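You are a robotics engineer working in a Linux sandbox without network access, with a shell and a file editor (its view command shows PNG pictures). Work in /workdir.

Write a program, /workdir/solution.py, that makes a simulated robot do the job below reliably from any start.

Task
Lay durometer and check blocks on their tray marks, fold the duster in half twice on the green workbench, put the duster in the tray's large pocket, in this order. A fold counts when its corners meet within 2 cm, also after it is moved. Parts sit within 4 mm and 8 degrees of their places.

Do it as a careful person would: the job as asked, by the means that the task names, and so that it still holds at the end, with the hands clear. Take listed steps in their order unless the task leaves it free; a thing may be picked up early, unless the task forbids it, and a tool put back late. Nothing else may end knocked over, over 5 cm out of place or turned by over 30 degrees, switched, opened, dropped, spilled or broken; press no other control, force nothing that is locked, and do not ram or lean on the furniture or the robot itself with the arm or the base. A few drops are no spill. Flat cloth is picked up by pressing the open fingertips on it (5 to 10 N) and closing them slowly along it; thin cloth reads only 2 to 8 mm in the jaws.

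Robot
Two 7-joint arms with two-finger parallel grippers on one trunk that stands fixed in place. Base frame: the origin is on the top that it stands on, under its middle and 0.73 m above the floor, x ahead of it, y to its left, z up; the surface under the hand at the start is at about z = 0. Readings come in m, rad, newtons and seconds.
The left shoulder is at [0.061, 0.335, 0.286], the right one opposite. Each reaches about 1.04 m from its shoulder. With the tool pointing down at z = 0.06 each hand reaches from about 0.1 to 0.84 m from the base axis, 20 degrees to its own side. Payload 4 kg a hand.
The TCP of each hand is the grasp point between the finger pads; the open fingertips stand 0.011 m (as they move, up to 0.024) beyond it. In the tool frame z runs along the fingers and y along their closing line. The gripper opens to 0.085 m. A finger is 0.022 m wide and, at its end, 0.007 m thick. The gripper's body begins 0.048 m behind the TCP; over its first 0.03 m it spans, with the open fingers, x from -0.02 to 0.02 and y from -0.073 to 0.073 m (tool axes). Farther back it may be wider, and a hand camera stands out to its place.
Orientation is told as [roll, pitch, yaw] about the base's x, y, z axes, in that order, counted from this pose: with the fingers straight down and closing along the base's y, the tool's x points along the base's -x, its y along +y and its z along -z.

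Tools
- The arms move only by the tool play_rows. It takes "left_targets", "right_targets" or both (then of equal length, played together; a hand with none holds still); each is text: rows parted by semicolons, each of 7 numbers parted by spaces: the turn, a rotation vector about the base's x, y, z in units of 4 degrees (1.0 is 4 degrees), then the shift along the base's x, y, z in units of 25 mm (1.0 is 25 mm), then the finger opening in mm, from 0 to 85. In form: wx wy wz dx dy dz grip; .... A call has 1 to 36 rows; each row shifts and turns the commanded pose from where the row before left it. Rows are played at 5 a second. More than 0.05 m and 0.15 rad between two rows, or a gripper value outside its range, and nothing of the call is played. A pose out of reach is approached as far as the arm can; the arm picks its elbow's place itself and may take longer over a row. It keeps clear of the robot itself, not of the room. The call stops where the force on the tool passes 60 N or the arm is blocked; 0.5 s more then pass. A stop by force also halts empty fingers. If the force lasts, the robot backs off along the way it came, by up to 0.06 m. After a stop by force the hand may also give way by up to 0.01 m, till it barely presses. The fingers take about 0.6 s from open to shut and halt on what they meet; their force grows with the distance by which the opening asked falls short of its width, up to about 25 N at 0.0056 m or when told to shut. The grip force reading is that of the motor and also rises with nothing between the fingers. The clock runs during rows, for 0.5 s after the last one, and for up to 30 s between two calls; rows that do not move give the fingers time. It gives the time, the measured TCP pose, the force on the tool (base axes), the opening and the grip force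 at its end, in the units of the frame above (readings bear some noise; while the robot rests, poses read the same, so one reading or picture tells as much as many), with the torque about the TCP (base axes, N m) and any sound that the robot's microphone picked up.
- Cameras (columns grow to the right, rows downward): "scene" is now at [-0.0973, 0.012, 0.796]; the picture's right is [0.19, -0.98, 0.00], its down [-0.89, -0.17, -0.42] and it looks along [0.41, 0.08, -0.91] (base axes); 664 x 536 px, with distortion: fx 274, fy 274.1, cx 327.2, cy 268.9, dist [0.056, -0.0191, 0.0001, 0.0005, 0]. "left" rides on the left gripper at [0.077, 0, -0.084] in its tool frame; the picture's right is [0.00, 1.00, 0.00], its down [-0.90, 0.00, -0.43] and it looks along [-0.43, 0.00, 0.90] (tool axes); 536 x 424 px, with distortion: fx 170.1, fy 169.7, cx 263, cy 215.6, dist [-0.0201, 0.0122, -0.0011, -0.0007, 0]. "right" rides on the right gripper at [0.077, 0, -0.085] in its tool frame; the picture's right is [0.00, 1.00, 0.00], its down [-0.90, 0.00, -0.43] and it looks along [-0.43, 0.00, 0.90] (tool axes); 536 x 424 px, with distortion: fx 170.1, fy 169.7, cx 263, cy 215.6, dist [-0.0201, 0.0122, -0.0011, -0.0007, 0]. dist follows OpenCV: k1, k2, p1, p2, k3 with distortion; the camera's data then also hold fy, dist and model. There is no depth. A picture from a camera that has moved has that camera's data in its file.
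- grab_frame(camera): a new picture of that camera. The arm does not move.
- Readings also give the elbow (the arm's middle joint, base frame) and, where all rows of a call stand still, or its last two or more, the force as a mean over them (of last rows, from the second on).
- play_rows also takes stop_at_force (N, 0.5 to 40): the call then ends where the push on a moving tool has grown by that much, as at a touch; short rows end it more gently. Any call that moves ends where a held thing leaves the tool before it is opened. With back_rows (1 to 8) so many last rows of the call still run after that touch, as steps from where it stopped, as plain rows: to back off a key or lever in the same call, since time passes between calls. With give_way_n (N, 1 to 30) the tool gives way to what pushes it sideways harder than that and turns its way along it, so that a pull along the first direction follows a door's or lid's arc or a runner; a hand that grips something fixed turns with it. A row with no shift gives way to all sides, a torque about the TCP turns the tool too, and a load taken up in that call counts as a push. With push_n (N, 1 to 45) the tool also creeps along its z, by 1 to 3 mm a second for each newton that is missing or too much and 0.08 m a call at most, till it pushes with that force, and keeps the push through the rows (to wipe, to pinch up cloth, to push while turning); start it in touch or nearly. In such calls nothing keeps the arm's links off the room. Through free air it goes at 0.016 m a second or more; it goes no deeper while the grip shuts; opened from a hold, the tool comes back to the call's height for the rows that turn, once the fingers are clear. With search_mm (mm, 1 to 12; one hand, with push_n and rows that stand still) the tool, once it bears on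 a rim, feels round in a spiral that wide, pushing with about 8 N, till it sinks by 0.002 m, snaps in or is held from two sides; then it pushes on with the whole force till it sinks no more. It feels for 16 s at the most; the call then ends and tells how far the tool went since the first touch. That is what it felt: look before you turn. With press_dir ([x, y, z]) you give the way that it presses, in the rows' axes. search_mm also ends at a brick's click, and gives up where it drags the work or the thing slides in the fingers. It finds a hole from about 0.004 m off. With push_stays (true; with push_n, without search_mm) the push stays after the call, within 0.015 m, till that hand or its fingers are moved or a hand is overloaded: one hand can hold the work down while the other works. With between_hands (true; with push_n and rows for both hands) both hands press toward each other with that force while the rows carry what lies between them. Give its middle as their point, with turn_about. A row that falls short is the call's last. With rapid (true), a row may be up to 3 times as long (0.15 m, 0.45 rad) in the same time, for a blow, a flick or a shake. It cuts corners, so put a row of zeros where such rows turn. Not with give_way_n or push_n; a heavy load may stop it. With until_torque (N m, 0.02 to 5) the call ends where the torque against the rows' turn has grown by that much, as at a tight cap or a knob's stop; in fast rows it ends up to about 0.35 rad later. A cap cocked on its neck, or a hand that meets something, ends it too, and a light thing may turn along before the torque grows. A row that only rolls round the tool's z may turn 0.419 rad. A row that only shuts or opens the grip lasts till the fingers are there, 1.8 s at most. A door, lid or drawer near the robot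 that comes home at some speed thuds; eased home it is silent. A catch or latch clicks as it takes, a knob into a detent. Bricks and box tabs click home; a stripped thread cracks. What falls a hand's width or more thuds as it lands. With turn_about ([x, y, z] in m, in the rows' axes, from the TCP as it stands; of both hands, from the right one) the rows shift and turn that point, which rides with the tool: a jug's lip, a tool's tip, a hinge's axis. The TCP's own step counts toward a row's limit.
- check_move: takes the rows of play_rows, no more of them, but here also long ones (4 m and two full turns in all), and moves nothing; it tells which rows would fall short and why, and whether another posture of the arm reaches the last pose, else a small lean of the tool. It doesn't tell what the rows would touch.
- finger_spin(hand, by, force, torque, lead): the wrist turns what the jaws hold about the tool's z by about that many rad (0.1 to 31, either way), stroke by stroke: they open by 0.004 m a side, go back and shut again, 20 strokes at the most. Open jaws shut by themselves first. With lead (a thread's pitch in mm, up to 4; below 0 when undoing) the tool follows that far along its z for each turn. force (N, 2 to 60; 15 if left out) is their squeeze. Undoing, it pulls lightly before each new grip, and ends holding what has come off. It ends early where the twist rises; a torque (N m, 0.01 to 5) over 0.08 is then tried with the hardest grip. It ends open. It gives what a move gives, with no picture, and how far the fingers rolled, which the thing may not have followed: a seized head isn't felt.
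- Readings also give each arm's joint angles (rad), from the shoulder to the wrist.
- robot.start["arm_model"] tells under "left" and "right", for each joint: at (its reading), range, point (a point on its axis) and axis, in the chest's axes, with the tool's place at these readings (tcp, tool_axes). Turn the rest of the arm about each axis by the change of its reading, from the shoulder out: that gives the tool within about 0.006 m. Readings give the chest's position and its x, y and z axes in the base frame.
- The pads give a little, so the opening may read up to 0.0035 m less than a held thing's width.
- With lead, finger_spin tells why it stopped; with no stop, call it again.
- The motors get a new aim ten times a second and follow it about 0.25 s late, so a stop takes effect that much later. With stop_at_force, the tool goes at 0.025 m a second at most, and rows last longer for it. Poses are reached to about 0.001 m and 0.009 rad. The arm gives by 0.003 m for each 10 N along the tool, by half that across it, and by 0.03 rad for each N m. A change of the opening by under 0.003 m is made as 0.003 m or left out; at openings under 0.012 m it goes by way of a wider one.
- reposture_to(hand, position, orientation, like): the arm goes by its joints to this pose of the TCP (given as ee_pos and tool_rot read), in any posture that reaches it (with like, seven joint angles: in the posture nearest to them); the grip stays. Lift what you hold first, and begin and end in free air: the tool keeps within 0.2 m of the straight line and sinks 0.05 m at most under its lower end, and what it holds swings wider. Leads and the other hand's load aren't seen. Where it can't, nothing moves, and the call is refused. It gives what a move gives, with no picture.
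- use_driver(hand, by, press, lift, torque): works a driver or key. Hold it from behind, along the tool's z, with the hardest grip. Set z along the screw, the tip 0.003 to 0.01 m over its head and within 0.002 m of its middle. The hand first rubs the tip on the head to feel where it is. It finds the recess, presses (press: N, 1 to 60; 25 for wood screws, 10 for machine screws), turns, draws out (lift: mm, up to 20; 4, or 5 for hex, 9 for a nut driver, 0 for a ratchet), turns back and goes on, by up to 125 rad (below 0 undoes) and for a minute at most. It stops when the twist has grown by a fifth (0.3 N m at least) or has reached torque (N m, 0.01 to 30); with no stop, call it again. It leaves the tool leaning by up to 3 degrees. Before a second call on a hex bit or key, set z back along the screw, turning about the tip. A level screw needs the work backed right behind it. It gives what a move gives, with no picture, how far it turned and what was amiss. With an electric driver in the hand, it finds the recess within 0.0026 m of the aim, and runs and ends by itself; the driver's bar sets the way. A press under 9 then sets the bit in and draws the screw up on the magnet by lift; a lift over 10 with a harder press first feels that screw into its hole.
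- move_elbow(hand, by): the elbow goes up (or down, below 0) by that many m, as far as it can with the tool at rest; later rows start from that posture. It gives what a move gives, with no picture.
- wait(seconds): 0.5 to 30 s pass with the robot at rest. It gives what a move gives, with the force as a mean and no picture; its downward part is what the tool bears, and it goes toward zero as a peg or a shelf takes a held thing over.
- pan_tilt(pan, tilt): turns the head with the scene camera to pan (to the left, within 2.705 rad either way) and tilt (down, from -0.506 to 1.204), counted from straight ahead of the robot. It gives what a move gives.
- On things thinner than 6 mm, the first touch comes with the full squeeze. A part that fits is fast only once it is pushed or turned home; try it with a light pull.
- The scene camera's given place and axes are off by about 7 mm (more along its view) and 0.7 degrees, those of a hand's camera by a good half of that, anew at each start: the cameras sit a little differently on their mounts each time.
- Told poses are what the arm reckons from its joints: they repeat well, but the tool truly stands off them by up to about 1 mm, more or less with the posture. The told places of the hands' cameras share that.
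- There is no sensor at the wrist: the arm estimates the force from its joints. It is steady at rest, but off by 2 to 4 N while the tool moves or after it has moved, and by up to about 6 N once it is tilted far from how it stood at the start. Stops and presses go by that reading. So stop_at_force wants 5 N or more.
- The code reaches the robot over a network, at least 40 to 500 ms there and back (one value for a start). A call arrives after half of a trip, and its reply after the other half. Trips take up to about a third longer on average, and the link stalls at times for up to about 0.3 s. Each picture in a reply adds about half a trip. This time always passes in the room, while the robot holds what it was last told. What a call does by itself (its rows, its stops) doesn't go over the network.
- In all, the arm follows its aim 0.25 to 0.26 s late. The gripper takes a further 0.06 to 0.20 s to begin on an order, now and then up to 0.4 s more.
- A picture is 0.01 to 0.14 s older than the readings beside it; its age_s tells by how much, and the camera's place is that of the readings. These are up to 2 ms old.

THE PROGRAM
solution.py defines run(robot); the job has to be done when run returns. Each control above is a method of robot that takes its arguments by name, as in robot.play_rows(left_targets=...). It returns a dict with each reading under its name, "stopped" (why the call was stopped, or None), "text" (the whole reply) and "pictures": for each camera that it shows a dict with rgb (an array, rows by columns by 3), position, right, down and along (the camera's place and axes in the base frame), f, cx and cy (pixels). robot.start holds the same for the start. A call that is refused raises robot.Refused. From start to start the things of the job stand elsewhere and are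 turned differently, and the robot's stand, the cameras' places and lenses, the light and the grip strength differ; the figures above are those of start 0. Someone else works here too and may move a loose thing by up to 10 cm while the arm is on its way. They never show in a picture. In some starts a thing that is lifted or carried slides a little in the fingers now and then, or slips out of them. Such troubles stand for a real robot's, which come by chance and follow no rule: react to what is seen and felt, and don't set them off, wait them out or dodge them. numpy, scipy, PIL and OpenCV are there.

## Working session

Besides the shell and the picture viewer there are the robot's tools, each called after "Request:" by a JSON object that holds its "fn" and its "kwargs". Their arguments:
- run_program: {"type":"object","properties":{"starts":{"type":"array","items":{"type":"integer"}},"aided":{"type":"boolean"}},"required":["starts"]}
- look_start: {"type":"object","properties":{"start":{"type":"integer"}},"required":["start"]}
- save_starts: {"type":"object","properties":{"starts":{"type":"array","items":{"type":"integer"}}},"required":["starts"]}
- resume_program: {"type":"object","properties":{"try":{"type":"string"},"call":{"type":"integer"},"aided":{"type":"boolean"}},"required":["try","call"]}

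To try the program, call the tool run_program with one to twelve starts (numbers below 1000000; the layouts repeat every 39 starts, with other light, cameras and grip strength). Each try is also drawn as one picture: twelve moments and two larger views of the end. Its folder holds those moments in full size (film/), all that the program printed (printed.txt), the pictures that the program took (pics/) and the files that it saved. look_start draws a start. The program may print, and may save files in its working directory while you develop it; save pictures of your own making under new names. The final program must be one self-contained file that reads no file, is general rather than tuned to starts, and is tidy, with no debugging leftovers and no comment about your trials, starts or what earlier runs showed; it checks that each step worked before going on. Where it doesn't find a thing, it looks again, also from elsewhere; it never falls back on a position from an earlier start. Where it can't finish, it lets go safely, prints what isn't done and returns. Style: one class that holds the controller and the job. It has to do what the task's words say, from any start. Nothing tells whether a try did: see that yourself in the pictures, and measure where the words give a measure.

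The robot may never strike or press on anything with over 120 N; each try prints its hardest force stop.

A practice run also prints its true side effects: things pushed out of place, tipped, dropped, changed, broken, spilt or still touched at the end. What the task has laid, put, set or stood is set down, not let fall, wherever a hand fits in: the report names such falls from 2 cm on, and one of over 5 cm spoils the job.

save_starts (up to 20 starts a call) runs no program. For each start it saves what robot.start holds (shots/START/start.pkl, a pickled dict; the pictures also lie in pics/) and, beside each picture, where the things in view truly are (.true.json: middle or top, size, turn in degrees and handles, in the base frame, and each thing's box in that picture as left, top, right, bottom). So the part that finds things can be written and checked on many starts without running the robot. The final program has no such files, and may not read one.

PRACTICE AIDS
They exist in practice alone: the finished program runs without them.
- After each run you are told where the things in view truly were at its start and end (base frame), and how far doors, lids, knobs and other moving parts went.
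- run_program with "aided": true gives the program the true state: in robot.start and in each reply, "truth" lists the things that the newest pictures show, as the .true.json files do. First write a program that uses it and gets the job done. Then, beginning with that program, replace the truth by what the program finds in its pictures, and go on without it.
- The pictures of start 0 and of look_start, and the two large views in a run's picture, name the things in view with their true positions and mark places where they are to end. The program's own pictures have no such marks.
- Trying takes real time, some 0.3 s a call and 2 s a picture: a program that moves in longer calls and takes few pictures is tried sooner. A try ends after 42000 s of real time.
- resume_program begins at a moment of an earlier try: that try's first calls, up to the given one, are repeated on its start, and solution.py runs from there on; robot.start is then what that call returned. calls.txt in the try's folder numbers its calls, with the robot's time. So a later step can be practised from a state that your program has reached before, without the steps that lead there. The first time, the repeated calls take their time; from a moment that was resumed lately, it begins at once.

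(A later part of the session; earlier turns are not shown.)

```bash
cd /workdir; cat src/e_parts.py
```

```text
    def survey(self):
        """Finds the bench, the tray, the duster and, roughly, the parts."""
        view = self.view("scene", self.robot.start["pictures"]["scene"], self.gains["scene"])
        self.find_bench(view)
        self.find_marks(view)
        self.find_heap(view)
        for name in SHAPES:
            for point in self.candidates(view, name)[:1]:
                self.places[name] = Place(point, 0.0, 0.0)

    def views(self, hand, points):
        """Pictures of the bench, from the head and then from the hand above each of the points."""
        yield self.look("scene")
        for point in points:
            yield self.look_at(hand, point, 0.24, ahead=0.03)
            yield self.look("scene")

    def find_marks(self, view):
        if not self.find_tray(view):
            points = [SHOULDER["left"][:2] + 0.4 * towards(angle) for angle in (-0.2, -0.8, 0.3)]
            if not any(self.find_tray(view) for view in self.views("left", points)):
                raise Setback("the tray was not found")

    # ----------------------------------------------------------------- parts

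    def search(self, name):
        """Finds a part and measures it from close by."""
        points = [SHOULDER["right"][:2] + r * towards(angle) for r, angle in
                  ((0.25, -0.6), (0.4, 0.0), (0.3, 0.9), (0.58, 0.8), (0.42, -0.5))]
        tried = []
        for view in self.views("right", points):
            self.find_heap(view)
            for point in self.candidates(view, name)[:2]:
                earlier = sum(distance(point, other) < 0.03 for other in tried)
                if earlier < 3:
                    tried.append(point)
                    hand = self.nearest_hand(point)
                    yaw = self.easy_yaw(hand, point) + 1.2 * (-1) ** earlier if earlier else None
                    place = self.measure(hand, name, Place(point, 0.0, self.support(point)), yaw)
                    if place:
                        return place
        raise Setback("it was not found")

    def nearest_hand(self, point):
        return "left" if self.radius("left", point) < 0.6 else "right"

    def support(self, point):
        return POCKET_FLOOR if outside(point, self.tray_outline()) < 0 else 0.0

    def measure(self, hand, name, place, yaw=None):
        """The part's place as seen from right above it, followed if it has moved."""
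        for _ in range(3):
            self.sight = self.look_at(hand, place.point, place.base + 0.085, yaw)
            seen = self.part(self.sight, name, place.point, place.base)
            if seen is None or outside(seen.point, self.bench) > 0:
                return None
            settled, place = distance(seen.point, place.point) < 0.025, seen
            self.places[name] = place
            if settled:
                return place
        return None

    def grasp_pose(self, name, place, grasp):
        """Where the TCP is when the fingers hold the part."""
        shape = SHAPES[name]
        tilt = grasp.pitch * normal(towards(grasp.yaw))
        height = (shape.grip_height if grasp.final else 0.004) + 0.011 * abs(math.sin(grasp.pitch))
        middle = at(place.point + shape.grip_along * towards(place.angle), place.base + height + 0.005)
        return middle - attitude(grasp.yaw, tilt)[:, 2] * (tip_depth(1000 * shape.width) - 0.005), tilt

    def grasps(self, name, place):
        """The ways to take the part, best first. A final one lets the left hand lay it on its mark."""
        shape = SHAPES[name]
        plan = plan_view(self.sight, place.point, 0.06, place.base + 0.015, 0.001)
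        things = coloured(plan, "orange", *(BLOCKS if name == "durometer" else ("teal", *set(BLOCKS) - {name})))
        middle, options = place.point + shape.grip_along * towards(place.angle), []
        for hand in HANDS:
            for quarter in range(0, 4, 2 if name == "durometer" else 1):
                yaw = self.yaw_for(hand, middle, place.angle + quarter * PI / 2, 2 * PI)
                local = np.abs((plan.grid - middle) @ frame(yaw).T)
                crowded = things[(local[..., 0] < 0.014) & (np.abs(local[..., 1] - shape.width / 2 - 0.011) < 0.008)].mean()
                axis = normal(towards(yaw))
                tilt = max((self.lean(hand, at(middle, z), axis) for z in (0.03, 0.09)), key=np.linalg.norm)
                pitch = tilt @ axis
                final = hand == "left" and pitch == 0 and quarter % 2 == 0
                cost = 2 * abs(pitch) + (0.4 * quarter if final else 1.0) + 6 * crowded
                cost += 100 * self.strain(hand, at(middle, 0.03), tilt) + 0.05 * abs(yaw - self.pose(hand)[3])
                cost += 3 * max(0.0, abs(yaw - self.easy_yaw(hand, middle)) - 2.2)
                cost += 3 * (distance(middle, SHOULDER[HANDS[hand == "left"]]) < 0.22)
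                options.append((cost, Grasp(hand, yaw, pitch, final)))
        return [grasp for _, grasp in sorted(options)]

    def pick(self, name, place, choice):
        """Takes the part and lifts it a little."""
        for _ in range(3):
            grasp = self.grasps(name, place)[choice]
            hand, before = grasp.hand, place
            place = self.measure(hand, name, place, grasp.yaw)
            if place is None:
                raise Setback("it was lost from sight")
            change = wrap(place.angle - before.angle)
            if distance(place.point, before.point) < 0.012 and abs(change) < 0.2:
                break
        else:
            raise Setback("it does not lie still")
        grasp = grasp._replace(yaw=grasp.yaw + change)
        shape = SHAPES[name]
        goal, tilt = self.grasp_pose(name, place, grasp)
        if not self.move({hand: [way(goal + 0.05 * UP, grasp.yaw, 1000 * shape.width + 16, tilt), way(goal + 0.024 * UP, tilt=tilt)]}):
            raise Setback("the hand does not get to it")
        if not self.move({hand: way(goal, tilt=tilt)}, stop_at_force=12):
            raise Setback("the fingers met something")
        self.move({hand: way(grip=0)})
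        pose = self.pose(hand)
        offset = np.array([(place.point - pose[:2]) @ towards(pose[3]), place.base - pose[2]])
        hold = Hold(hand, name, grasp.pitch, offset, wrap(round((place.angle - grasp.yaw) / (PI / 2)) * PI / 2))
        self.check_hold(hold)
        self.hold = hold
        self.move({hand: way(pose[:3] + 0.03 * UP, tilt=tilt)}, step=0.02)
        self.check_hold(hold)
        return hold, grasp.final

    def holds(self, hold):
        return abs(self.width(hold.hand) - SHAPES[hold.name].width) < 0.004

    def check_hold(self, hold):
        if not self.holds(hold):
            raise Setback("it is not in the fingers")

    def held_at(self, hold, point, base, yaw):
        """The waypoint that brings the held part's underside to this point and height."""
        return way(at(point - hold.offset[0] * towards(yaw), base - hold.offset[1]), yaw, None, hold.pitch * normal(towards(yaw)))

    def route(self, hand, start, goal, margin):
        """The corners of a short way that does not lead over the duster, and the way's cost."""
        vias = np.stack(np.meshgrid(np.arange(0.14, 0.6, 0.03), np.arange(-0.5, 0.5, 0.03)), -1).reshape(-1, 2)
        vias = np.vstack([(start + goal) / 2, vias[outside(vias, self.bench) < -0.04]])
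        parts = np.linspace(0, 1, 12)[:, None, None]
        points = np.concatenate([start + parts * (vias - start), vias + parts * (goal - vias)])
        radii = self.radius(hand, points)
        inner, outer = min(0.28, *self.radius(hand, [start, goal])), max(0.66, *self.radius(hand, [start, goal]))
        barred = (radii < inner - 0.005) | (radii > outer + 0.005) | (distance(points, POSTS[0]) < 0.16)
        over = np.clip(margin - outside(points, self.heap), 0, None).max(0) if self.heap is not None else 0 * vias[:, 0]
        costs = distance(start, vias) + distance(vias, goal) + 10 * barred.any(0) + 10 * np.minimum(over, 0.06)
        best = np.argmin(costs)
        return vias[best], over[best] > 0.01, costs[best]

    def carry(self, hold, goal, yaw):
        """Carries the held part low over the bench."""
        hand, now = hold.hand, self.pose(hold.hand)
        start = now[:2] + hold.offset[0] * towards(now[3])
        via, over_heap, _ = self.route(hand, start, goal, SHAPES[hold.name].radius + 0.015)
        share = distance(start, via) / max(distance(start, via) + distance(via, goal), 1e-6)
        middle = self.easy_yaw(hand, via) + (1 - share) * self.twist(hand) + share * (yaw - self.easy_yaw(hand, goal))
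        stations = [(start, now[3])] + self.line(hand, start, via, now[3], middle) + self.line(hand, via, goal, middle, yaw)
        path = []
        for point, turn in stations[:-1]:
            position, _, _, tilt = self.held_at(hold, point, 0.085 if over_heap else CARRY, turn)
            path.append(way(position, turn, None, tilt if self.strain(hand, position, tilt) == 0 else None))
        arrived = self.move({hand: path + [self.held_at(hold, goal, CARRY, yaw)]}, step=0.04, hold=1)
        self.check_hold(hold)
        if not arrived:
            raise Setback("the hand did not get there")

    def free_spot(self, hold, for_hand):
        """A clear spot on the bench that both hands reach, and the yaw to set the part down with."""
        size, start = SHAPES[hold.name].radius, self.position(hold.hand)[:2]
        spots = np.stack(np.meshgrid(np.arange(0.16, 0.56, 0.03), np.arange(-0.33, 0.4, 0.03)), -1).reshape(-1, 2)
        room = [outside(spots, self.tray_outline()) - 0.03, -outside(spots, self.bench) - 0.025]
        room += [distance(spots, post) - 0.15 for post in POSTS]
        room += [distance(spots, place.point) - SHAPES[name].radius - 0.025 for name, place in self.places.items() if name != hold.name]
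        room += [outside(spots, self.heap) - 0.025] if self.heap is not None else []
        costs = 30 * np.clip(size - np.min(room, axis=0), 0, None) + distance(spots, start)
        for hand, reach in ((hold.hand, 0.63), (for_hand, 0.58)):
            costs += 20 * np.clip(np.abs(self.radius(hand, spots) - (reach + 0.3) / 2) - (reach - 0.3) / 2, 0, None)
        spot = min(spots[np.argsort(costs)[:25]], key=lambda spot: costs[distance(spots, spot).argmin()]
                   + self.route(hold.hand, start, spot, size + 0.015)[2] - distance(spot, start)
                   + self.route(for_hand, spot, self.in_tray(MARKS[hold.name]), size + 0.015)[2])

        def bother(yaw):
            position, _, _, tilt = self.held_at(hold, spot, 0.02, yaw)
            awkward = abs(wrap(yaw + hold.turn - self.easy_yaw(for_hand, spot)))
            return abs(yaw - self.pose(hold.hand)[3]) + 5 * max(0.0, awkward - 1.6) + 200 * self.strain(hold.hand, position, tilt)

        return spot, min(self.easy_yaw(hold.hand, spot) + np.linspace(-2.2, 2.2, 45), key=bother)

    def lower(self, hold, point, base, yaw):
        """Lowers the held part until it bears on something, and tells at what height that was."""
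        self.move({hold.hand: self.held_at(hold, point, base + 0.014, yaw)}, hold=1)
        self.check_hold(hold)
        self.move({hold.hand: self.held_at(hold, point, base - 0.002, yaw)}, stop_at_force=8, step=0.003)
        return self.position(hold.hand)[2] + hold.offset[1]

    def let_go(self, hand):
        pose, self.hold = self.pose(hand), None
        opening = min(85.0, max(20.0, 1000 * self.width(hand) + 11))
        self.move({hand: [way(grip=opening), way(pose[:3] + 0.05 * UP, tilt=pose[4:])]}, step=0.03)

    def hand_over(self, hold):
        """Sets the part down where the left hand can take it."""
        spot, yaw = self.free_spot(hold, "left")
        self.carry(hold, spot, yaw)
        self.lower(hold, spot, 0.0, yaw)
        self.let_go(hold.hand)
        self.places[hold.name] = Place(spot, yaw + hold.turn, 0.0)

    def insert(self, hold, feel):
        """Lays the held part into the recess of its mark."""
        hand, name = hold.hand, hold.name
        for _ in range(3):
            point = self.in_tray(MARKS[name])
            yaw = self.yaw_for(hand, point, self.tray.angle - hold.turn, 2 * PI)
            self.carry(hold, point + (CAMERA_OFFSET + hold.offset[0]) * towards(yaw), yaw)
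            view = self.look(hand)
            mark = self.mark(view, name, point)
            if mark is None:
                self.find_marks(self.look("scene"))
                continue
            self.note_mark(name, mark)
            if distance(mark.point, point) < 0.02:
                break
        else:
            raise Setback("its mark was not found")
        yaw += wrap(mark.angle - hold.turn - yaw)
        self.move({hand: self.held_at(hold, mark.point, CARRY, yaw)})
        base = self.lower(hold, mark.point, RECESS_FLOOR, yaw)
        if base > RECESS_FLOOR + 0.004 and feel:
            self.move({hand: way()}, push_n=10, search_mm=5)
            base = self.position(hand)[2] + hold.offset[1]
        if base > RECESS_FLOOR + 0.004:
            raise Setback("it does not go into its recess")
        self.let_go(hand)
        self.places[name] = mark

    def seated(self, name):
        """Whether the part lies on the floor of its recess."""
        mark = self.places[name]
        yaw = self.yaw_for("left", mark.point, mark.angle)
        place = self.measure("left", name, mark, yaw)
        return place is not None and distance(place.point, mark.point) < 0.003 and abs(wrap(place.angle - mark.angle)) < 0.1

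    def lay(self, name):
        """Takes one part to its mark."""
        place, insertions, mishaps = None, 0, 0
        for _ in range(12):
            try:
                place = place or self.search(name)
                handy = name == BLOCKS[-1] or name in BLOCKS and 0.3 < self.radius("right", place.point) < 0.56
                if handy and "right" not in self.calibrated and mishaps < 2:
                    self.calibrate("right", place.point, place.base + BLOCK.height)
                hold, final = self.pick(name, place, mishaps // 2 % 3)
                if not final:
                    self.hand_over(hold)
                    place, mishaps = self.places[name], 0
                    continue
                insertions += 1
                self.insert(hold, feel=insertions > 1)
                if self.seated(name):
                    return
                raise Setback("it does not sit in its recess")
            except Setback as setback:
                print("%s: %s" % (name, setback))
                mishaps += self.hold is None
                place = self.places[name] if self.recover() else None
        raise Setback("the %s is not on its mark" % name)

    def recover(self):
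        """Frees the fingers. True if they held a part, which now stands on the bench."""
        hold = self.hold
        if hold and self.holds(hold):
            try:
                self.hand_over(hold)
                return True
            except Setback:
                pose = self.pose(hold.hand)
                if self.holds(hold):
                    self.move({hold.hand: way(at(pose, -hold.offset[1]), tilt=pose[4:])}, stop_at_force=8)
        for hand in HANDS:
            if self.position(hand)[2] < 0.07 or self.grip[hand] == 0:
                self.let_go(hand)
        return False

    def lay_parts(self):
        for _ in range(3):
            self.calibrate("left", self.in_tray(MARKS["red"]), RECESS_FLOOR)
            if "left" in self.calibrated:
                break
            self.find_marks(self.look("left"))
        self.find_tray(self.look("left"))
        for name in SHAPES:
            self.lay(name)
```

```bash
cd /workdir; cat src/f_cloth.py; cat dev/u1.py dev/hooks.py dev/trace.py
```

```text
    # ----------------------------------------------------- seeing the duster

    def outline(self, view, near, reach, step):
        """The points along the duster's edge on the bench, in order."""
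        plan = plan_view(view, near, reach, 0.001, step)
        tray = np.vstack([self.tray_outline(), along_ray(view, self.tray_outline(), RIM, 0.0)])
        cloth = (plan.rgb[..., 1] < 0.78 * plan.rgb[..., 0]) & (plan.rgb[..., 0] > 0.12) & plan.seen
        cloth &= (outside(plan.grid, tray) > 0.004 * step / 0.001) & (outside(plan.grid, self.bench) < 0.1)
        for patch in patches(plan, opened(plan, cloth, step), 0.001):
            if coloured(plan, "orange")[patch].mean() > 0.5:
                contour = max(cv2.findContours(patch.astype(np.uint8), cv2.RETR_EXTERNAL, cv2.CHAIN_APPROX_NONE)[0], key=len)
                return plan.grid[contour[:, 0, 1], contour[:, 0, 0]]
        raise Setback("it is not in sight")

    def whole_outline(self):
        return self.outline(self.look("scene"), (0.35, self.bench[:, 1].mean()), (0.36, 0.62), 0.003)

    def corner_yaw(self, hand, corner):
        return self.yaw_for(hand, corner.tip, heading(corner.inward) + PI / 2)

    def examine(self, guesses, reach=0.06):
        """Looks at a corner from right above it with each of the hands."""
        corners = dict(guesses)
        for _ in range(3):
            self.travel({hand: self.viewpoint(hand, corner.tip, 0.1, self.corner_yaw(hand, corner)) for hand, corner in guesses.items()})
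            for hand, guess in guesses.items():
                corners[hand] = corner_of(self.outline(self.look(hand), guess.tip, 0.15, 0.001), guess.tip, guess.inward, reach)
                if corners[hand] is None:
                    raise Setback("its corner is not where it was seen")
            guesses = {hand: corners[hand] for hand, guess in guesses.items() if distance(corners[hand].tip, guess.tip) > 0.035}
            if not guesses:
                return corners
        raise Setback("it does not lie still")

    # --------------------------------------------------- fingers on the cloth

    def corner_pinch(self, hand, corner, inset=INSET, opening=CORNER_OPENING):
        return Pinch(corner.tip + inset * corner.inward, -corner.inward, self.corner_yaw(hand, corner), opening)

    def jaws(self, pinch, opening, height):
        """The waypoint with the fingertips at this height and the inner finger on its anchor."""
        return way(at(pinch.anchor + pinch.outward * opening / 2000, tip_depth(opening) + height), pinch.yaw, opening, LEVEL)

    def press(self, pinches, above=0.04):
        """Sets the fingertips on the cloth, and tells the heights to aim at for a steady pressure."""
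        self.move({hand: [self.jaws(pinch, pinch.opening, height) for height in (above, 0.01, -0.001)]
                   for hand, pinch in pinches.items()}, step=[0.045, 0.03, 0.006], hold=1)
        for hand, pinch in pinches.items():
            if self.state["stopped"] or distance(self.position(hand), self.aim[hand]) > 0.008:
                raise Setback("the fingers did not get onto it")
        return {hand: self.position(hand)[2] - tip_depth(1000 * self.width(hand)) - 0.003 for hand in pinches}

    def gather(self, pinches, heights):
        """Closes the pressing fingers, so that a pleat rises between them."""
        self.move({hand: [self.jaws(pinch, opening, heights[hand]) for opening in np.linspace(pinch.opening, 14, 8)]
                   + [self.jaws(pinch, 0, heights[hand] + 0.001)] for hand, pinch in pinches.items()}, pressing=True, hold=2)
        self.check_cloth(*pinches)

    def check_cloth(self, *hands):
        if any(self.width(hand) < 0.0007 for hand in hands):
            raise Setback("it is not in the fingers")

    def take(self, pinches, above=0.04):
        self.gather(pinches, self.press(pinches, above))

    def spread(self, pinches, above=0.012, start=0.0):
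        """Opens the fingers while they press on the cloth, which smooths what lies between them, and lifts them."""
        heights = self.press({hand: pinch._replace(opening=start) for hand, pinch in pinches.items()}, above)
        count = round(max(pinch.opening for pinch in pinches.values()) / 6)
        self.move({hand: [self.jaws(pinch, opening, heights[hand]) for opening in np.linspace(14, pinch.opening, count)]
                   for hand, pinch in pinches.items()}, pressing=True, hold=2)
        for _ in range(2):
            if self.move({hand: [self.jaws(pinch, pinch.opening, height) for height in (0.012, 0.06)] for hand, pinch in pinches.items()}):
                break

    def held(self, points, height, yaws=None):
        """Waypoints for hands that hold the cloth, with the fingertips over these points."""
        goals = {}
        for hand, point in points.items():
            tilt = self.lean(hand, at(point, height + tip_depth(0)))
            goals[hand] = way(at(point, height) - attitude(0.0, tilt)[:, 2] * tip_depth(0), yaws and yaws[hand], None, tilt)
        return goals

    def convey(self, *stations, step=0.035, hold=0):
        """Takes the cloth through the stations, and checks that it is still held."""
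        arrived = self.move({hand: [station[hand] for station in stations] for hand in stations[0]}, step=step, hold=hold)
        self.check_cloth(*stations[0])
        if not arrived and self.state["stopped"]:
            raise Setback("the hands were stopped")

    def abreast(self, x, y, span):
        return {"left": np.array([x, y + span / 2]), "right": np.array([x, y - span / 2])}

    def span(self):
        return distance(self.position("left"), self.position("right"))

    def tauten(self, most):
        """Draws the hands apart until the cloth between them is just taut, and tells how far apart they then are."""
        apart = at(unit((self.position("left") - self.position("right"))[:2]), 0.0) * (most - self.span()) / 2
        self.move({hand: way(self.position(hand) + sense * apart, tilt=self.pose(hand)[4:]) for hand, sense in zip(HANDS, (1, -1))},
                  step=0.002, stop_at_force=7)
        self.check_cloth(*HANDS)
        return self.span() - 0.006

    # ------------------------------------------------------------- unfolding

    def far_edge(self):
        return self.bench[:, 0].max()

    def tray_side(self):
        return self.tray_outline()[:, 1].min()

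    def trail(self, edge):
        """The right hand lifts the duster by its edge and drags it out, so that a corner trails behind."""
        inwards = np.array([unit(edge.mean(0) - point) for point in edge])
        spots = edge + 0.035 * inwards
        costs = [-inward @ towards(0.3) + 100 * self.strain("right", at(spot, 0.02), LEVEL) + 10 * (distance(spot, POSTS[0]) < 0.16)
                 for spot, inward in zip(spots, inwards)]
        spot, inward = spots[np.argmin(costs)], inwards[np.argmin(costs)]
        yaw = self.yaw_for("right", spot, heading(inward) + PI / 2)
        pinch = Pinch(spot, LEVEL, yaw, 50.0)
        self.travel({"right": self.jaws(pinch, pinch.opening, 0.1), **self.parking("left")})
        self.take({"right": pinch}, 0.07)
        start = np.array([0.36, min(self.tray_side() + 0.02, 0.12)])
        end = start - (0.0, 0.52)
        yaws = [{"right": self.easy_yaw("right", point)} for point in (start, end)]
        self.convey(self.held({"right": spot}, 0.12), self.held({"right": start}, 0.48, yaws[0]), hold=3)
        self.convey(self.held({"right": (start + end) / 2}, 0.27), self.held({"right": end}, 0.05))

    def drape(self):
        """The left hand takes the trailing corner too, and both lay the duster out so that another corner trails."""
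        edge, held = self.whole_outline(), self.position("right")[:2]
        tip = edge[distance(edge, held).argmax()]
        self.take_corners(self.examine({"left": Corner(tip, unit(held - tip), 0.0, 0.0)}))
        span = self.span()
        y = min(self.tray_side() - 0.06 - span / 2, -0.1)
        self.convey(self.held({hand: self.position(hand)[:2] for hand in HANDS}, 0.1), self.held(self.abreast(0.3, y, span - 0.01), 0.34))
        span = self.tauten(span + 0.08)
        self.convey(self.held(self.abreast(0.28, y, span), 0.33), self.held(self.abreast(0.6, y, span), 0.07),
                    self.held(self.abreast(self.far_edge() - 0.04, y, span - 0.01), 0.02))
        pose = self.pose("right")
        self.spread({"right": Pinch(pose[:2], LEVEL, pose[3], 50.0)})
        self.travel({"right": way(at(pose, 0.16))})

    def take_apex(self):
        """The right hand takes the corner that trails, which is next to the one in the left hand."""
        edge, held = self.whole_outline(), self.position("left")[:2]
        tip = edge[edge[:, 0].argmin()]
        self.take_corners(self.examine({"right": Corner(tip, towards(0.0), 0.0, 0.0)}))

    def lay_flat(self):
        """Both hands hold a corner. They hang the duster up and lay it down towards the robot."""
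        y, near = min(self.tray_side() - 0.2, 0.0), min(0.25, self.far_edge() - 0.31)
        ends, inwards = self.abreast(near, y, 0.26), {"left": unit((1, -1)), "right": unit((1, 1))}
        yaws = {hand: self.yaw_for(hand, (ends[hand] + (0.2, 0)), heading(inwards[hand]) + self.finger_side[hand], 2 * PI) for hand in HANDS}
        self.convey(self.held({hand: self.position(hand)[:2] for hand in HANDS}, 0.1), self.held(self.abreast(0.44, y, 0.2), 0.37, yaws))
        span = self.tauten(0.3)
        self.convey(*(self.held(self.abreast(near + ahead, y, span), height)
                      for ahead, height in ((0.4, 0.35), (0.37, 0.31), (0.32, 0.29), (0.03, 0.035), (0.0, 0.015))))
        level = {hand: Pinch(self.position(hand)[:2], -inwards[hand], yaws[hand], CORNER_OPENING) for hand in HANDS
                 if np.linalg.norm(self.pose(hand)[4:]) < 0.15}
        for hand in set(HANDS) - set(level):
            self.let_go(hand)
        if level:
            self.spread(level)

    def take_corners(self, corners):
        pinches = {hand: self.corner_pinch(hand, corner) for hand, corner in corners.items()}
        self.take(pinches)
        for hand, pinch in pinches.items():
            self.finger_side[hand] = wrap(pinch.yaw - heading(corners[hand].inward))
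def lookout(j):
    y = min(j.tray_side() - 0.2, 0.0)
    j.travel({h: way(at(p, 0.23)) for h, p in j.abreast(0.45, y, 0.5).items()})
def unfold(j):
    j.travel(j.parking(*HANDS))
    j.trail(j.whole_outline()); j.drape(); j.take_apex(); j.lay_flat()
    lookout(j); edge = j.whole_outline()
    m, half, a = box_around(edge); R = rectangle(m, half, a)
    G = [Corner(p, unit(m - p), 0, 0) for p in R]
    j.examine({'left': G[0], 'right': G[3]}); j.examine({'left': G[1], 'right': G[2]})
    lookout(j)
def everything(j):
    j.survey()
    if PARTS: j.lay_parts()
    unfold(j)
def run(robot): guarded(Job(robot), everything)


# ---- dev hooks
import pickle, time
_LOG = open('log.txt', 'w'); _T0 = time.time(); _N = [0]
def log(*a): print(*a, file=_LOG, flush=True)
def mm(a): return '(' + ' '.join('%d' % round(1000 * v) for v in a) + ')'
def truth(j, name): return [t for t in j.state.get('truth', []) if t['name'] == name]
def snap(j, cam, tag='', quiet=False):
    r = j.robot.grab_frame(camera=cam); j.state.update(r)
    pickle.dump(dict(j.state), open('snap_%03d_%s_%s.pkl' % (_N[0], cam, tag), 'wb')); _N[0] += 1
    d = truth(j, 'duster')
    if d:
        if not quiet: log('snap', _N[0] - 1, tag, ' '.join(mm(c) for c in d[0]['own_corners']), d[0]['lies_open'])
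        return np.array(d[0]['own_corners'])
def show(j, tag, h): log(tag, 't', j.state['t'], h, mm(j.position(h)), 'F', j.state[h + '_contact_force'], 'w', j.width(h), j.state[h + '_grasp_force'])
_move = Job.move
def move(j, paths, **kw):
    ok = _move(j, paths, **kw)
    if not ok and 'stop_at_force' not in kw:
        log('  SHORT t', j.state['t'], j.state['stopped'], [l for l in j.state['text'].split('\n') if 'short' in l or 'reach' in l][:2])
        for h in paths: log('   ', h, 'miss', (j.pose(h) - j.aim[h]).round(3), 'aim', j.aim[h].round(3), j.state[h + '_joint angles'])
    return ok
Job.move = move
import traceback, functools
def near_truth(j, name, point):
    T = [t for t in j.state.get('truth', []) if t['name'] == ('dial durometer' if name == 'durometer' else 'check block')]
    return min(T, key=lambda t: distance(t['centre'], point)) if T else None
_look = Job.look
def look(j, camera):
    r = j.robot.grab_frame(camera=camera); j.state['truth'] = r.get('truth', []); _N[0] += 1
    v = j.view(camera, r['pictures'][camera], j.gains[camera])
    pickle.dump(dict(picture=r['pictures'][camera], camera=camera, gain=j.gains[camera], mount=j.mounts[camera].copy(), truth=r.get('truth', []), state={k: v for k, v in j.state.items() if k not in ('pictures', 'arm_model')}), open('look_%03d.pkl' % _N[0], 'wb'))
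    return v
Job.look = look
def fmt(x):
    if isinstance(x, Place): return 'P(%.1f %.1f a%.1f z%.0f)' % (1000 * x.point[0], 1000 * x.point[1], math.degrees(x.angle), 1000 * x.base)
    if isinstance(x, Corner): return 'C(%.0f %.0f in%.0f a%.0f b%.0f)' % (*(1000 * x.tip), math.degrees(heading(x.inward)), math.degrees(x.angle), 1000 * x.blunt)
    if isinstance(x, Pinch): return 'Pi(%.0f %.0f y%.2f w%.0f)' % (*(1000 * x.anchor), x.yaw, x.opening)
    if isinstance(x, dict): return '{' + ' '.join(k[0] + ':' + fmt(v) for k, v in x.items()) + '}'
    if isinstance(x, np.ndarray) and x.size > 8: return 'edge'
    if isinstance(x, Hold): return 'H(%s %s %.2f %.1f)' % (x.hand[0], x.name[0], x.pitch, x.turn)
    if isinstance(x, View): return 'view%d' % _N[0]
    if isinstance(x, np.ndarray): return str(x.round(4).tolist())
    if isinstance(x, (float, np.floating)): return '%.4f' % x
    if isinstance(x, (tuple, list)): return '[' + ' '.join(fmt(y) for y in x) + ']'
    return str(x)
def trace(name, after=None):
    f = getattr(Job, name)
    @functools.wraps(f)
    def g(j, *a, **k):
        try: r = f(j, *a, **k)
        except Setback as e: log('%.0f' % j.state['t'], name, fmt(a), 'SETBACK', e); raise
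        log('%.0f' % j.state['t'], name, fmt(a), '->', fmt(r), after(j, a, r) if after else '')
        return r
    setattr(Job, name, g)
def cmp_truth(j, a, r):
    t = r and near_truth(j, a[1], r.point)
    return 'err %s yaw %.1f z %s tilt %s' % ((1000 * (r.point - t['centre'][:2])).round(1), math.degrees(wrap(r.angle - math.radians(t['yaw']))), t['centre'][2], t['tilt']) if t else ''
def held(j, a, r):
    t = near_truth(j, a[1], j.position('left')); p = j.pose('left')
    return 'held rel %s z %.4f yaw %.1f tilt %s' % ((1000 * frame(p[3]) @ (t['centre'][:2] - p[:2])).round(1), t['centre'][2] - p[2], t['yaw'] - math.degrees(wrap(p[3])), t['tilt']) if t else ''
trace('part', cmp_truth); trace('mark', held); trace('calibrate', lambda j, a, r: str(j.mounts[a[0]].round(4)))
trace('pick', lambda j, a, r: 'w %s' % j.width(r[0].hand)); trace('lower', lambda j, a, r: 'touch' if j.state['stopped'] else ''); trace('seated'); trace('lay');

def cloth(j, a=None, r=None):
    d = truth(j, 'duster')
    return 'view%d ' % _N[0] + (' '.join(mm(c) for c in d[0]['own_corners']) + ' open %s top %s' % (d[0]['lies_open'], d[0]['top_z']) if d else '')
def hands(j, a=None, r=None): return ' '.join('%s%s w%.1f F%s' % (h[0], mm(j.position(h)), 1000 * j.width(h), np.round(j.state[h + '_contact_force']).astype(int).tolist()) for h in HANDS)
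trace('examine', cloth); trace('gather', hands); trace('spread', hands); trace('tauten', hands)
trace('whole_outline', lambda j, a, r: 'area %.2f box %s ' % (enclosed(r) / SIDE ** 2, fmt(box_around(r))) + cloth(j))
_raise = Job.raise_elbow
def raise_elbow(j, h):
    q = list(j.state[h + '_joint angles']); t = j.state['t']; _raise(j, h)
    if t != j.state['t']: log('reposture', h, q, j.state[h + '_joint angles'], j.state['t'] - t)
Job.raise_elbow = raise_elbow
def guarded(j, f):
    try: f(j)
    except Exception: log(traceback.format_exc()); print(traceback.format_exc()[-200:])
    log('done', j.state['t'], time.time() - _T0)
```

```bash
cd /workdir; cat dev/x4.py
```

```text
def pinch(j, spots, w, press=0.0015, n=7, drift=None):
    """spots: hand -> (middle, yaw); drift: hand -> vector that the middle moves while closing"""
    def P(h, ww, dz):
        p, y = spots[h]; d = (drift or {}).get(h, 0) * (1 - ww / w)
        return way(at(p + d, tip_depth(ww) + dz), y, ww, LEVEL)
    j.move({h: [P(h, w, 0.05), P(h, w, 0.008), P(h, w, -0.001)] for h in spots}, step=[0.045, 0.03, 0.005], hold=1)
    dz = {h: j.position(h)[2] - tip_depth(1000 * j.width(h)) for h in spots}
    j.move({h: [P(h, ww, dz[h] - 0.001 - press) for ww in np.linspace(w, 14, n + 1)] + [P(h, 0, dz[h] - 0.001)] for h in spots}, pressing=True, hold=1)
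    for h in spots: show(j, 'shut dz %.1f' % (dz[h] * 1000), h)
def sweep(j, ends, d, pts, **kw):
    return j.move({h: [way(at(ends[h] + np.array(d) * s, z + 0.024)) for s, z in pts] for h in ends}, **kw)
def letgo(j, hs, w=22, up=0.1):
    q = {h: j.position(h) for h in hs}
    j.move({h: [way(grip=w), way(q[h] + 0.003 * UP), way(q[h] + 0.015 * UP), way(q[h] + up * UP)] for h in hs}, step=0.03)
def gaps(C, pairs=((1, 0), (2, 0), (3, 0))): return ' '.join(mm(C[a] - C[b]) for a, b in pairs)
def worst(C): return 'max %d' % (1000 * max(np.linalg.norm(a - b) for a in C for b in C))
F1P = [(1, 2), (0, 3)]
def strip(j):
    C = snap(j, 'left', 'f1'); log(truth(j, 'duster')[0]['top_z'])
    m = C[:, :2].mean(0); v = unit((C[1] + C[2] - C[0] - C[3])[:2]); return C, m, v, normal(v)
def e1(j):
    C, m, v, n = strip(j); m = (C[2, :2] + C[3, :2]) / 2
    o = m + n * 0.170; yl = j.yaw_for('left', o, heading(n) + PI / 2); N = m + n * 0.014; yr = j.yaw_for('right', N, heading(n), 2 * PI)
    j.travel({'left': way(at(o - n * 0.02, 0.1), yl, 40), 'right': way(at(N - n * 0.06 - v * 0.05, 0.12), yr, 59)})
    pinch(j, {'left': (o - n * 0.02, yl)}, 40, drift={'left': -n * 0.016}, n=4)
    C = snap(j, 'left', 'O'); print('O', gaps(C, F1P), j.width('left'))
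    pinch(j, {'right': (N, yr)}, 59)
    C = snap(j, 'right', 'N'); print('N', gaps(C, F1P), j.width('right'))
    ends = {h: j.position(h)[:2] for h in HANDS}; ends['left'] += n * 0.008
    sweep(j, ends, (0, -1), [(0, 0.05), (0.04, 0.12), (0.11, 0.18)], step=0.03, hold=2)
    C = snap(j, 'left', 'hang2'); print('hang', gaps(C), j.width('left'), j.width('right'))
    sweep(j, ends, (0, -1), [(0.11, 0.15), (0.07, 0.12), (-0.07, 0.025), (-0.09, 0.012)], step=0.025)
    letgo(j, list(ends), 30, 0.1)
    C = snap(j, 'left', 'f2'); print('f2', gaps(C), worst(C))
def e3(j, near, back):
    C, m, v, n = strip(j); c = C[2, :2] - v * back
    ends = {'left': c + n * near, 'right': c + n * 0.016}; yaws = {'left': heading(n) - PI, 'right': heading(n)}
    spots = {h: (ends[h], j.yaw_for(h, ends[h], yaws[h], 2 * PI)) for h in ends}
    j.travel({h: way(at(ends[h] + v * (0.05 if h == 'left' else -0.1), 0.12), spots[h][1], 59) for h in ends})
    pinch(j, spots, 59)
    C = snap(j, 'right', 'pinch'); print('pinch', gaps(C, F1P), j.width('left'), j.width('right'))
    half = (near - 0.016) / 2 + 0.001; mid = (ends['left'] + ends['right']) / 2
    def both(mid, a, z): return {h: way(at(mid + s * half * towards(a), z), spots[h][1] + a, None, LEVEL) for h, s in (('left', -1), ('right', 1))}
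    st = [both(mid - v * 0.02, 0, 0.08), both(mid - v * 0.1, 0, 0.25), both(mid - v * 0.12, 0, 0.33)] + [both(np.array([0.42 + 0.025 * k, 0.0]), -PI / 8 * k, 0.36) for k in range(1, 5)]
    j.move({h: [s[h] for s in st] for h in HANDS}, step=0.035, hold=3)
    C = snap(j, 'scene', 'hang'); print('hang', gaps(C, F1P), j.width('left'), j.width('right'))
    ends = {h: j.position(h)[:2] - [0.08, 0] for h in HANDS}; L = 0.28
    sweep(j, ends, (-1, 0), [(-0.05, L + 0.012), (0.01, L - 0.01), (0.19, L - 0.18)], step=0.035)
    C = snap(j, 'right', 'half'); snap(j, 'left', 'half'); print('half', gaps(C, F1P))
    goal = C[[0, 3], :2].mean(0) + [-0.034, 0.016]
    ends = {'right': goal, 'left': goal + [0, 2 * half]}
    sweep(j, ends, (-1, 0), [(0.15, 0.12), (0.11, 0.115), (0.02, 0.028), (0, 0.016)], step=0.03)
    C = snap(j, 'right', 'over'); print('over', gaps(C))
    letgo(j, list(ends), 40, 0.1)
    C = snap(j, 'right', 'f2'); print('f2', gaps(C), worst(C))
def e5(j, w=40):
    C = snap(j, 'left', 'f2'); print('f2', gaps(C), worst(C)); log(truth(j, 'duster'))
    p = np.array(SPINE); v = np.array([0, -1.0]); y = j.yaw_for('left', p, PI, 2 * PI)
    j.travel({**j.parking('right'), 'left': way(at(p + v * w / 2000, 0.1), y, w)}); snap(j, 'left', 'before')
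    pinch(j, {'left': (p + v * w / 2000, y)}, w, drift={'left': v * 0.4 * w / 1000}, n=4)
    C = snap(j, 'left', 'pinch'); print('pinch', gaps(C), j.width('left'))
    q = j.position('left'); T = np.array([0.367, 0.345 + 0.05])
    j.move({'left': [way(q + [0, 0.03, 0.04]), way(at(T + [0, -0.17], 0.095)), way(at(T + [0, -0.05], 0.08)), way(at(T, 0.042))]}, step=0.025)
    C = snap(j, 'left', 'in'); print('in', gaps(C), j.width('left'))
    letgo(j, ['left'], 30, 0.12)
    C = snap(j, 'left', 'end'); print('end', gaps(C), worst(C))
def iron(j):
    C, m, v, n = strip(j); m = (C[2, :2] + C[3, :2]) / 2 + n * 0.150; y = j.yaw_for('left', m, heading(-n), 2 * PI); yr = j.yaw_for('right', m, heading(-n), 2 * PI)
    def P(a, z): return {'left': way(at(m + v * a, tip_depth(66) + z), y, 66, LEVEL), 'right': way(at(m + v * (a - 0.175), tip_depth(66) + z), yr, 66, LEVEL)}
    j.travel(P(0.115, 0.06))
    st = [P(a, z) for a in (0.115, 0.088, 0.06) for z in (0.035, 0.01, -0.001, -0.001, 0.035)]
    j.move({h: [s[h] for s in st] for h in HANDS}, step=0.02)
    j.move({h: way(j.position(h) + 0.08 * UP) for h in HANDS})
    C = snap(j, 'left', 'iron'); t = truth(j, 'duster')[0]; print('iron', gaps(C, F1P), t['top_z'], [mm(c) for c in t['corners']])
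def e2(j, near, far, order):
    C, m, v, n = strip(j); m = (C[2, :2] + C[3, :2]) / 2
    ends = {'left': m + n * near, 'right': m + n * far}; yaws = {'left': heading(n) - PI, 'right': heading(n)}
    spots = {h: (ends[h], j.yaw_for(h, ends[h], yaws[h], 2 * PI)) for h in ends}
    j.travel({h: way(at(ends[h] + v * (0.1 if h == 'left' else -0.1), 0.12), spots[h][1], 59) for h in ends})
    for hs in order:
        pinch(j, {h: spots[h] for h in hs}, 59); C = snap(j, hs[0], 'pinch2'); print('pinch', gaps(C, F1P))
    ends['left'] = ends['left'] + n * 0.002
    sweep(j, ends, (0, -1), [(0, 0.05), (0.04, 0.12), (0.11, 0.17)], step=0.03, hold=2)
    C = snap(j, 'left', 'hang2'); print('hang', gaps(C), j.width('left'), j.width('right'))
    sweep(j, ends, (0, -1), [(0.11, 0.15), (0.07, 0.12), (-0.07, 0.025), (-0.09, 0.01)], step=0.025)
    letgo(j, list(ends), 30, 0.1)
    C = snap(j, 'left', 'f2'); print('f2', gaps(C), worst(C))
def touch(j, spots, w):
    def P(h, dz): return way(at(spots[h][0], tip_depth(w) + dz), spots[h][1], w, LEVEL)
    j.move({h: [P(h, 0.05), P(h, 0.008), P(h, -0.001)] for h in spots}, step=[0.045, 0.03, 0.005], hold=1)
    return {h: j.position(h)[2] - tip_depth(1000 * j.width(h)) for h in spots}
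def gather(j, spots, dz, w, press=0.0015, n=7):
    def P(h, ww, d): return way(at(spots[h][0], tip_depth(ww) + dz[h] - 0.001 - d), spots[h][1], ww, LEVEL)
    j.move({h: [P(h, ww, press) for ww in np.linspace(w, 14, n + 1)] + [P(h, 0, 0)] for h in spots}, pressing=True, hold=1)
    for h in spots: show(j, 'shut dz %.1f' % (dz[h] * 1000), h)
def e6(j, near, far, side, w=59):
    C, m, v, n = strip(j); m = (C[2, :2] + C[3, :2]) / 2 + v * side
    ends = {'left': m + n * near, 'right': m + n * far}; yaws = {'left': heading(n) - PI, 'right': heading(n)}
    spots = {h: (ends[h], j.yaw_for(h, ends[h], yaws[h], 2 * PI)) for h in ends}
    j.travel({h: way(at(ends[h] + v * (0.1 if h == 'left' else -0.1), 0.12), spots[h][1], w) for h in ends})
    dz = touch(j, spots, w)
    for h in ('right', 'left'):
        gather(j, {h: spots[h]}, dz, w); C = snap(j, h, 'pinch2'); print('pinch', gaps(C, F1P), j.width(h))
    ends['left'] = ends['left'] + n * 0.002
    sweep(j, ends, (0, -1), [(0, 0.05), (0.04, 0.12), (0.11, 0.17)], step=0.03, hold=2)
    C = snap(j, 'left', 'hang2'); print('hang', gaps(C), j.width('left'), j.width('right'))
    sweep(j, ends, (0, -1), [(0.11, 0.15), (0.07, 0.12), (-0.07, 0.025), (-0.09, 0.01)], step=0.025)
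    letgo(j, list(ends), 30, 0.1)
    C = snap(j, 'left', 'f2'); print('f2', gaps(C), worst(C))
def tips(p, z, yaw, tilt, grip=None, w=0): return way(at(p, z) - attitude(0, tilt)[:, 2] * tip_depth(w), yaw, grip, tilt)
def stamp(j, spec):
    """spec: hand -> (tip, inward)"""
    ys = {h: j.yaw_for(h, spec[h][0], heading(spec[h][1]) - PI / 2) for h in spec}
    def P(h, s, z): return tips(spec[h][0] + spec[h][1] * s, z, ys[h], LEVEL, 0)
    j.travel({h: P(h, 0.004, 0.06) for h in spec})
    j.move({h: [P(h, s, z) for s, z in ((0.004, 0.02), (0.018, 0.003), (0.02, -0.001), (0.02, -0.001), (0.008, -0.001), (0.008, 0.02), (0.008, 0.1))] for h in spec}, step=[0.03, 0.005, 0.005, 0.005, 0.005, 0.02, 0.04])
def lay(j, ends, d, lean, zend, L=0.17):
    d = np.array(d, float); q = {h: j.pose(h) for h in ends}
    def P(h, s, z, a): return tips(ends[h] + d * s, z, None, normal(d) * a)
    j.move({h: [way(q[h][:3] + 0.05 * UP), way(at((q[h][:2] + ends[h] - 0.2 * d) / 2, 0.15)), P(h, -0.2, L, 0)] for h in ends}, step=0.03, hold=2)
    C = snap(j, 'left', 'hang'); print('hang', gaps(C), *[j.width(h) for h in ends])
    j.move({h: [P(h, -0.2, 0.15, 0), P(h, -0.16, 0.12, 0.15 * lean), P(h, -0.03, zend + 0.015, lean), P(h, 0, zend, lean)] for h in ends}, step=0.025)
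    q = {h: j.pose(h) for h in ends}; out = {h: -attitude(0, q[h][4:])[:, 2] for h in ends}
    j.move({h: [way(grip=16), way(q[h][:3] + 0.01 * out[h], tilt=q[h][4:]), way(q[h][:3] + 0.045 * out[h], tilt=q[h][4:]), way(at(ends[h], 0.16), tilt=LEVEL)] for h in ends}, step=0.03)
def e7(j, lean, zend, w=59):
    j.grip = {h: 0 for h in HANDS}
    j.move({h: way(j.position(h) + 0.006 * UP) for h in HANDS}); letgo(j, HANDS, up=0.06)
    C = snap(j, 'left', 'flat')
    stamp(j, {'left': (C[1, :2], unit([-1, -1])), 'right': (C[0, :2], unit([-1, 1]))})
    C = snap(j, 'left', 'ironed'); snap(j, 'right', 'ironed'); print('ironed', [mm(c) for c in C], truth(j, 'duster')[0]['top_z'])
    e8(j, lean, zend, w)
def e8(j, lean, zend, w=59):
    C = snap(j, 'left', 'flat')
    L, R = C[[1, 2], :2].mean(0), C[[0, 3], :2].mean(0); v = unit(L - R)
    ends = {'left': L - 0.016 * v, 'right': R + 0.016 * v}; spots = {h: (p, j.yaw_for(h, p, heading(v))) for h, p in ends.items()}
    j.travel({h: way(at(ends[h], 0.09), spots[h][1], w) for h in ends})
    gather(j, spots, touch(j, spots, w), w)
    lay(j, {h: p + [0.04, 0] for h, p in ends.items()}, (1, 0), lean, zend)
    C = snap(j, 'left', 'f1'); snap(j, 'right', 'f1'); t = truth(j, 'duster')[0]; print('f1', gaps(C, F1P), t['top_z'], [mm(c) for c in t['corners']])
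def run(robot):
    j = Job(robot); j.grip = {h: 1000 * j.width(h) for h in HANDS}
    EXP(j)
```

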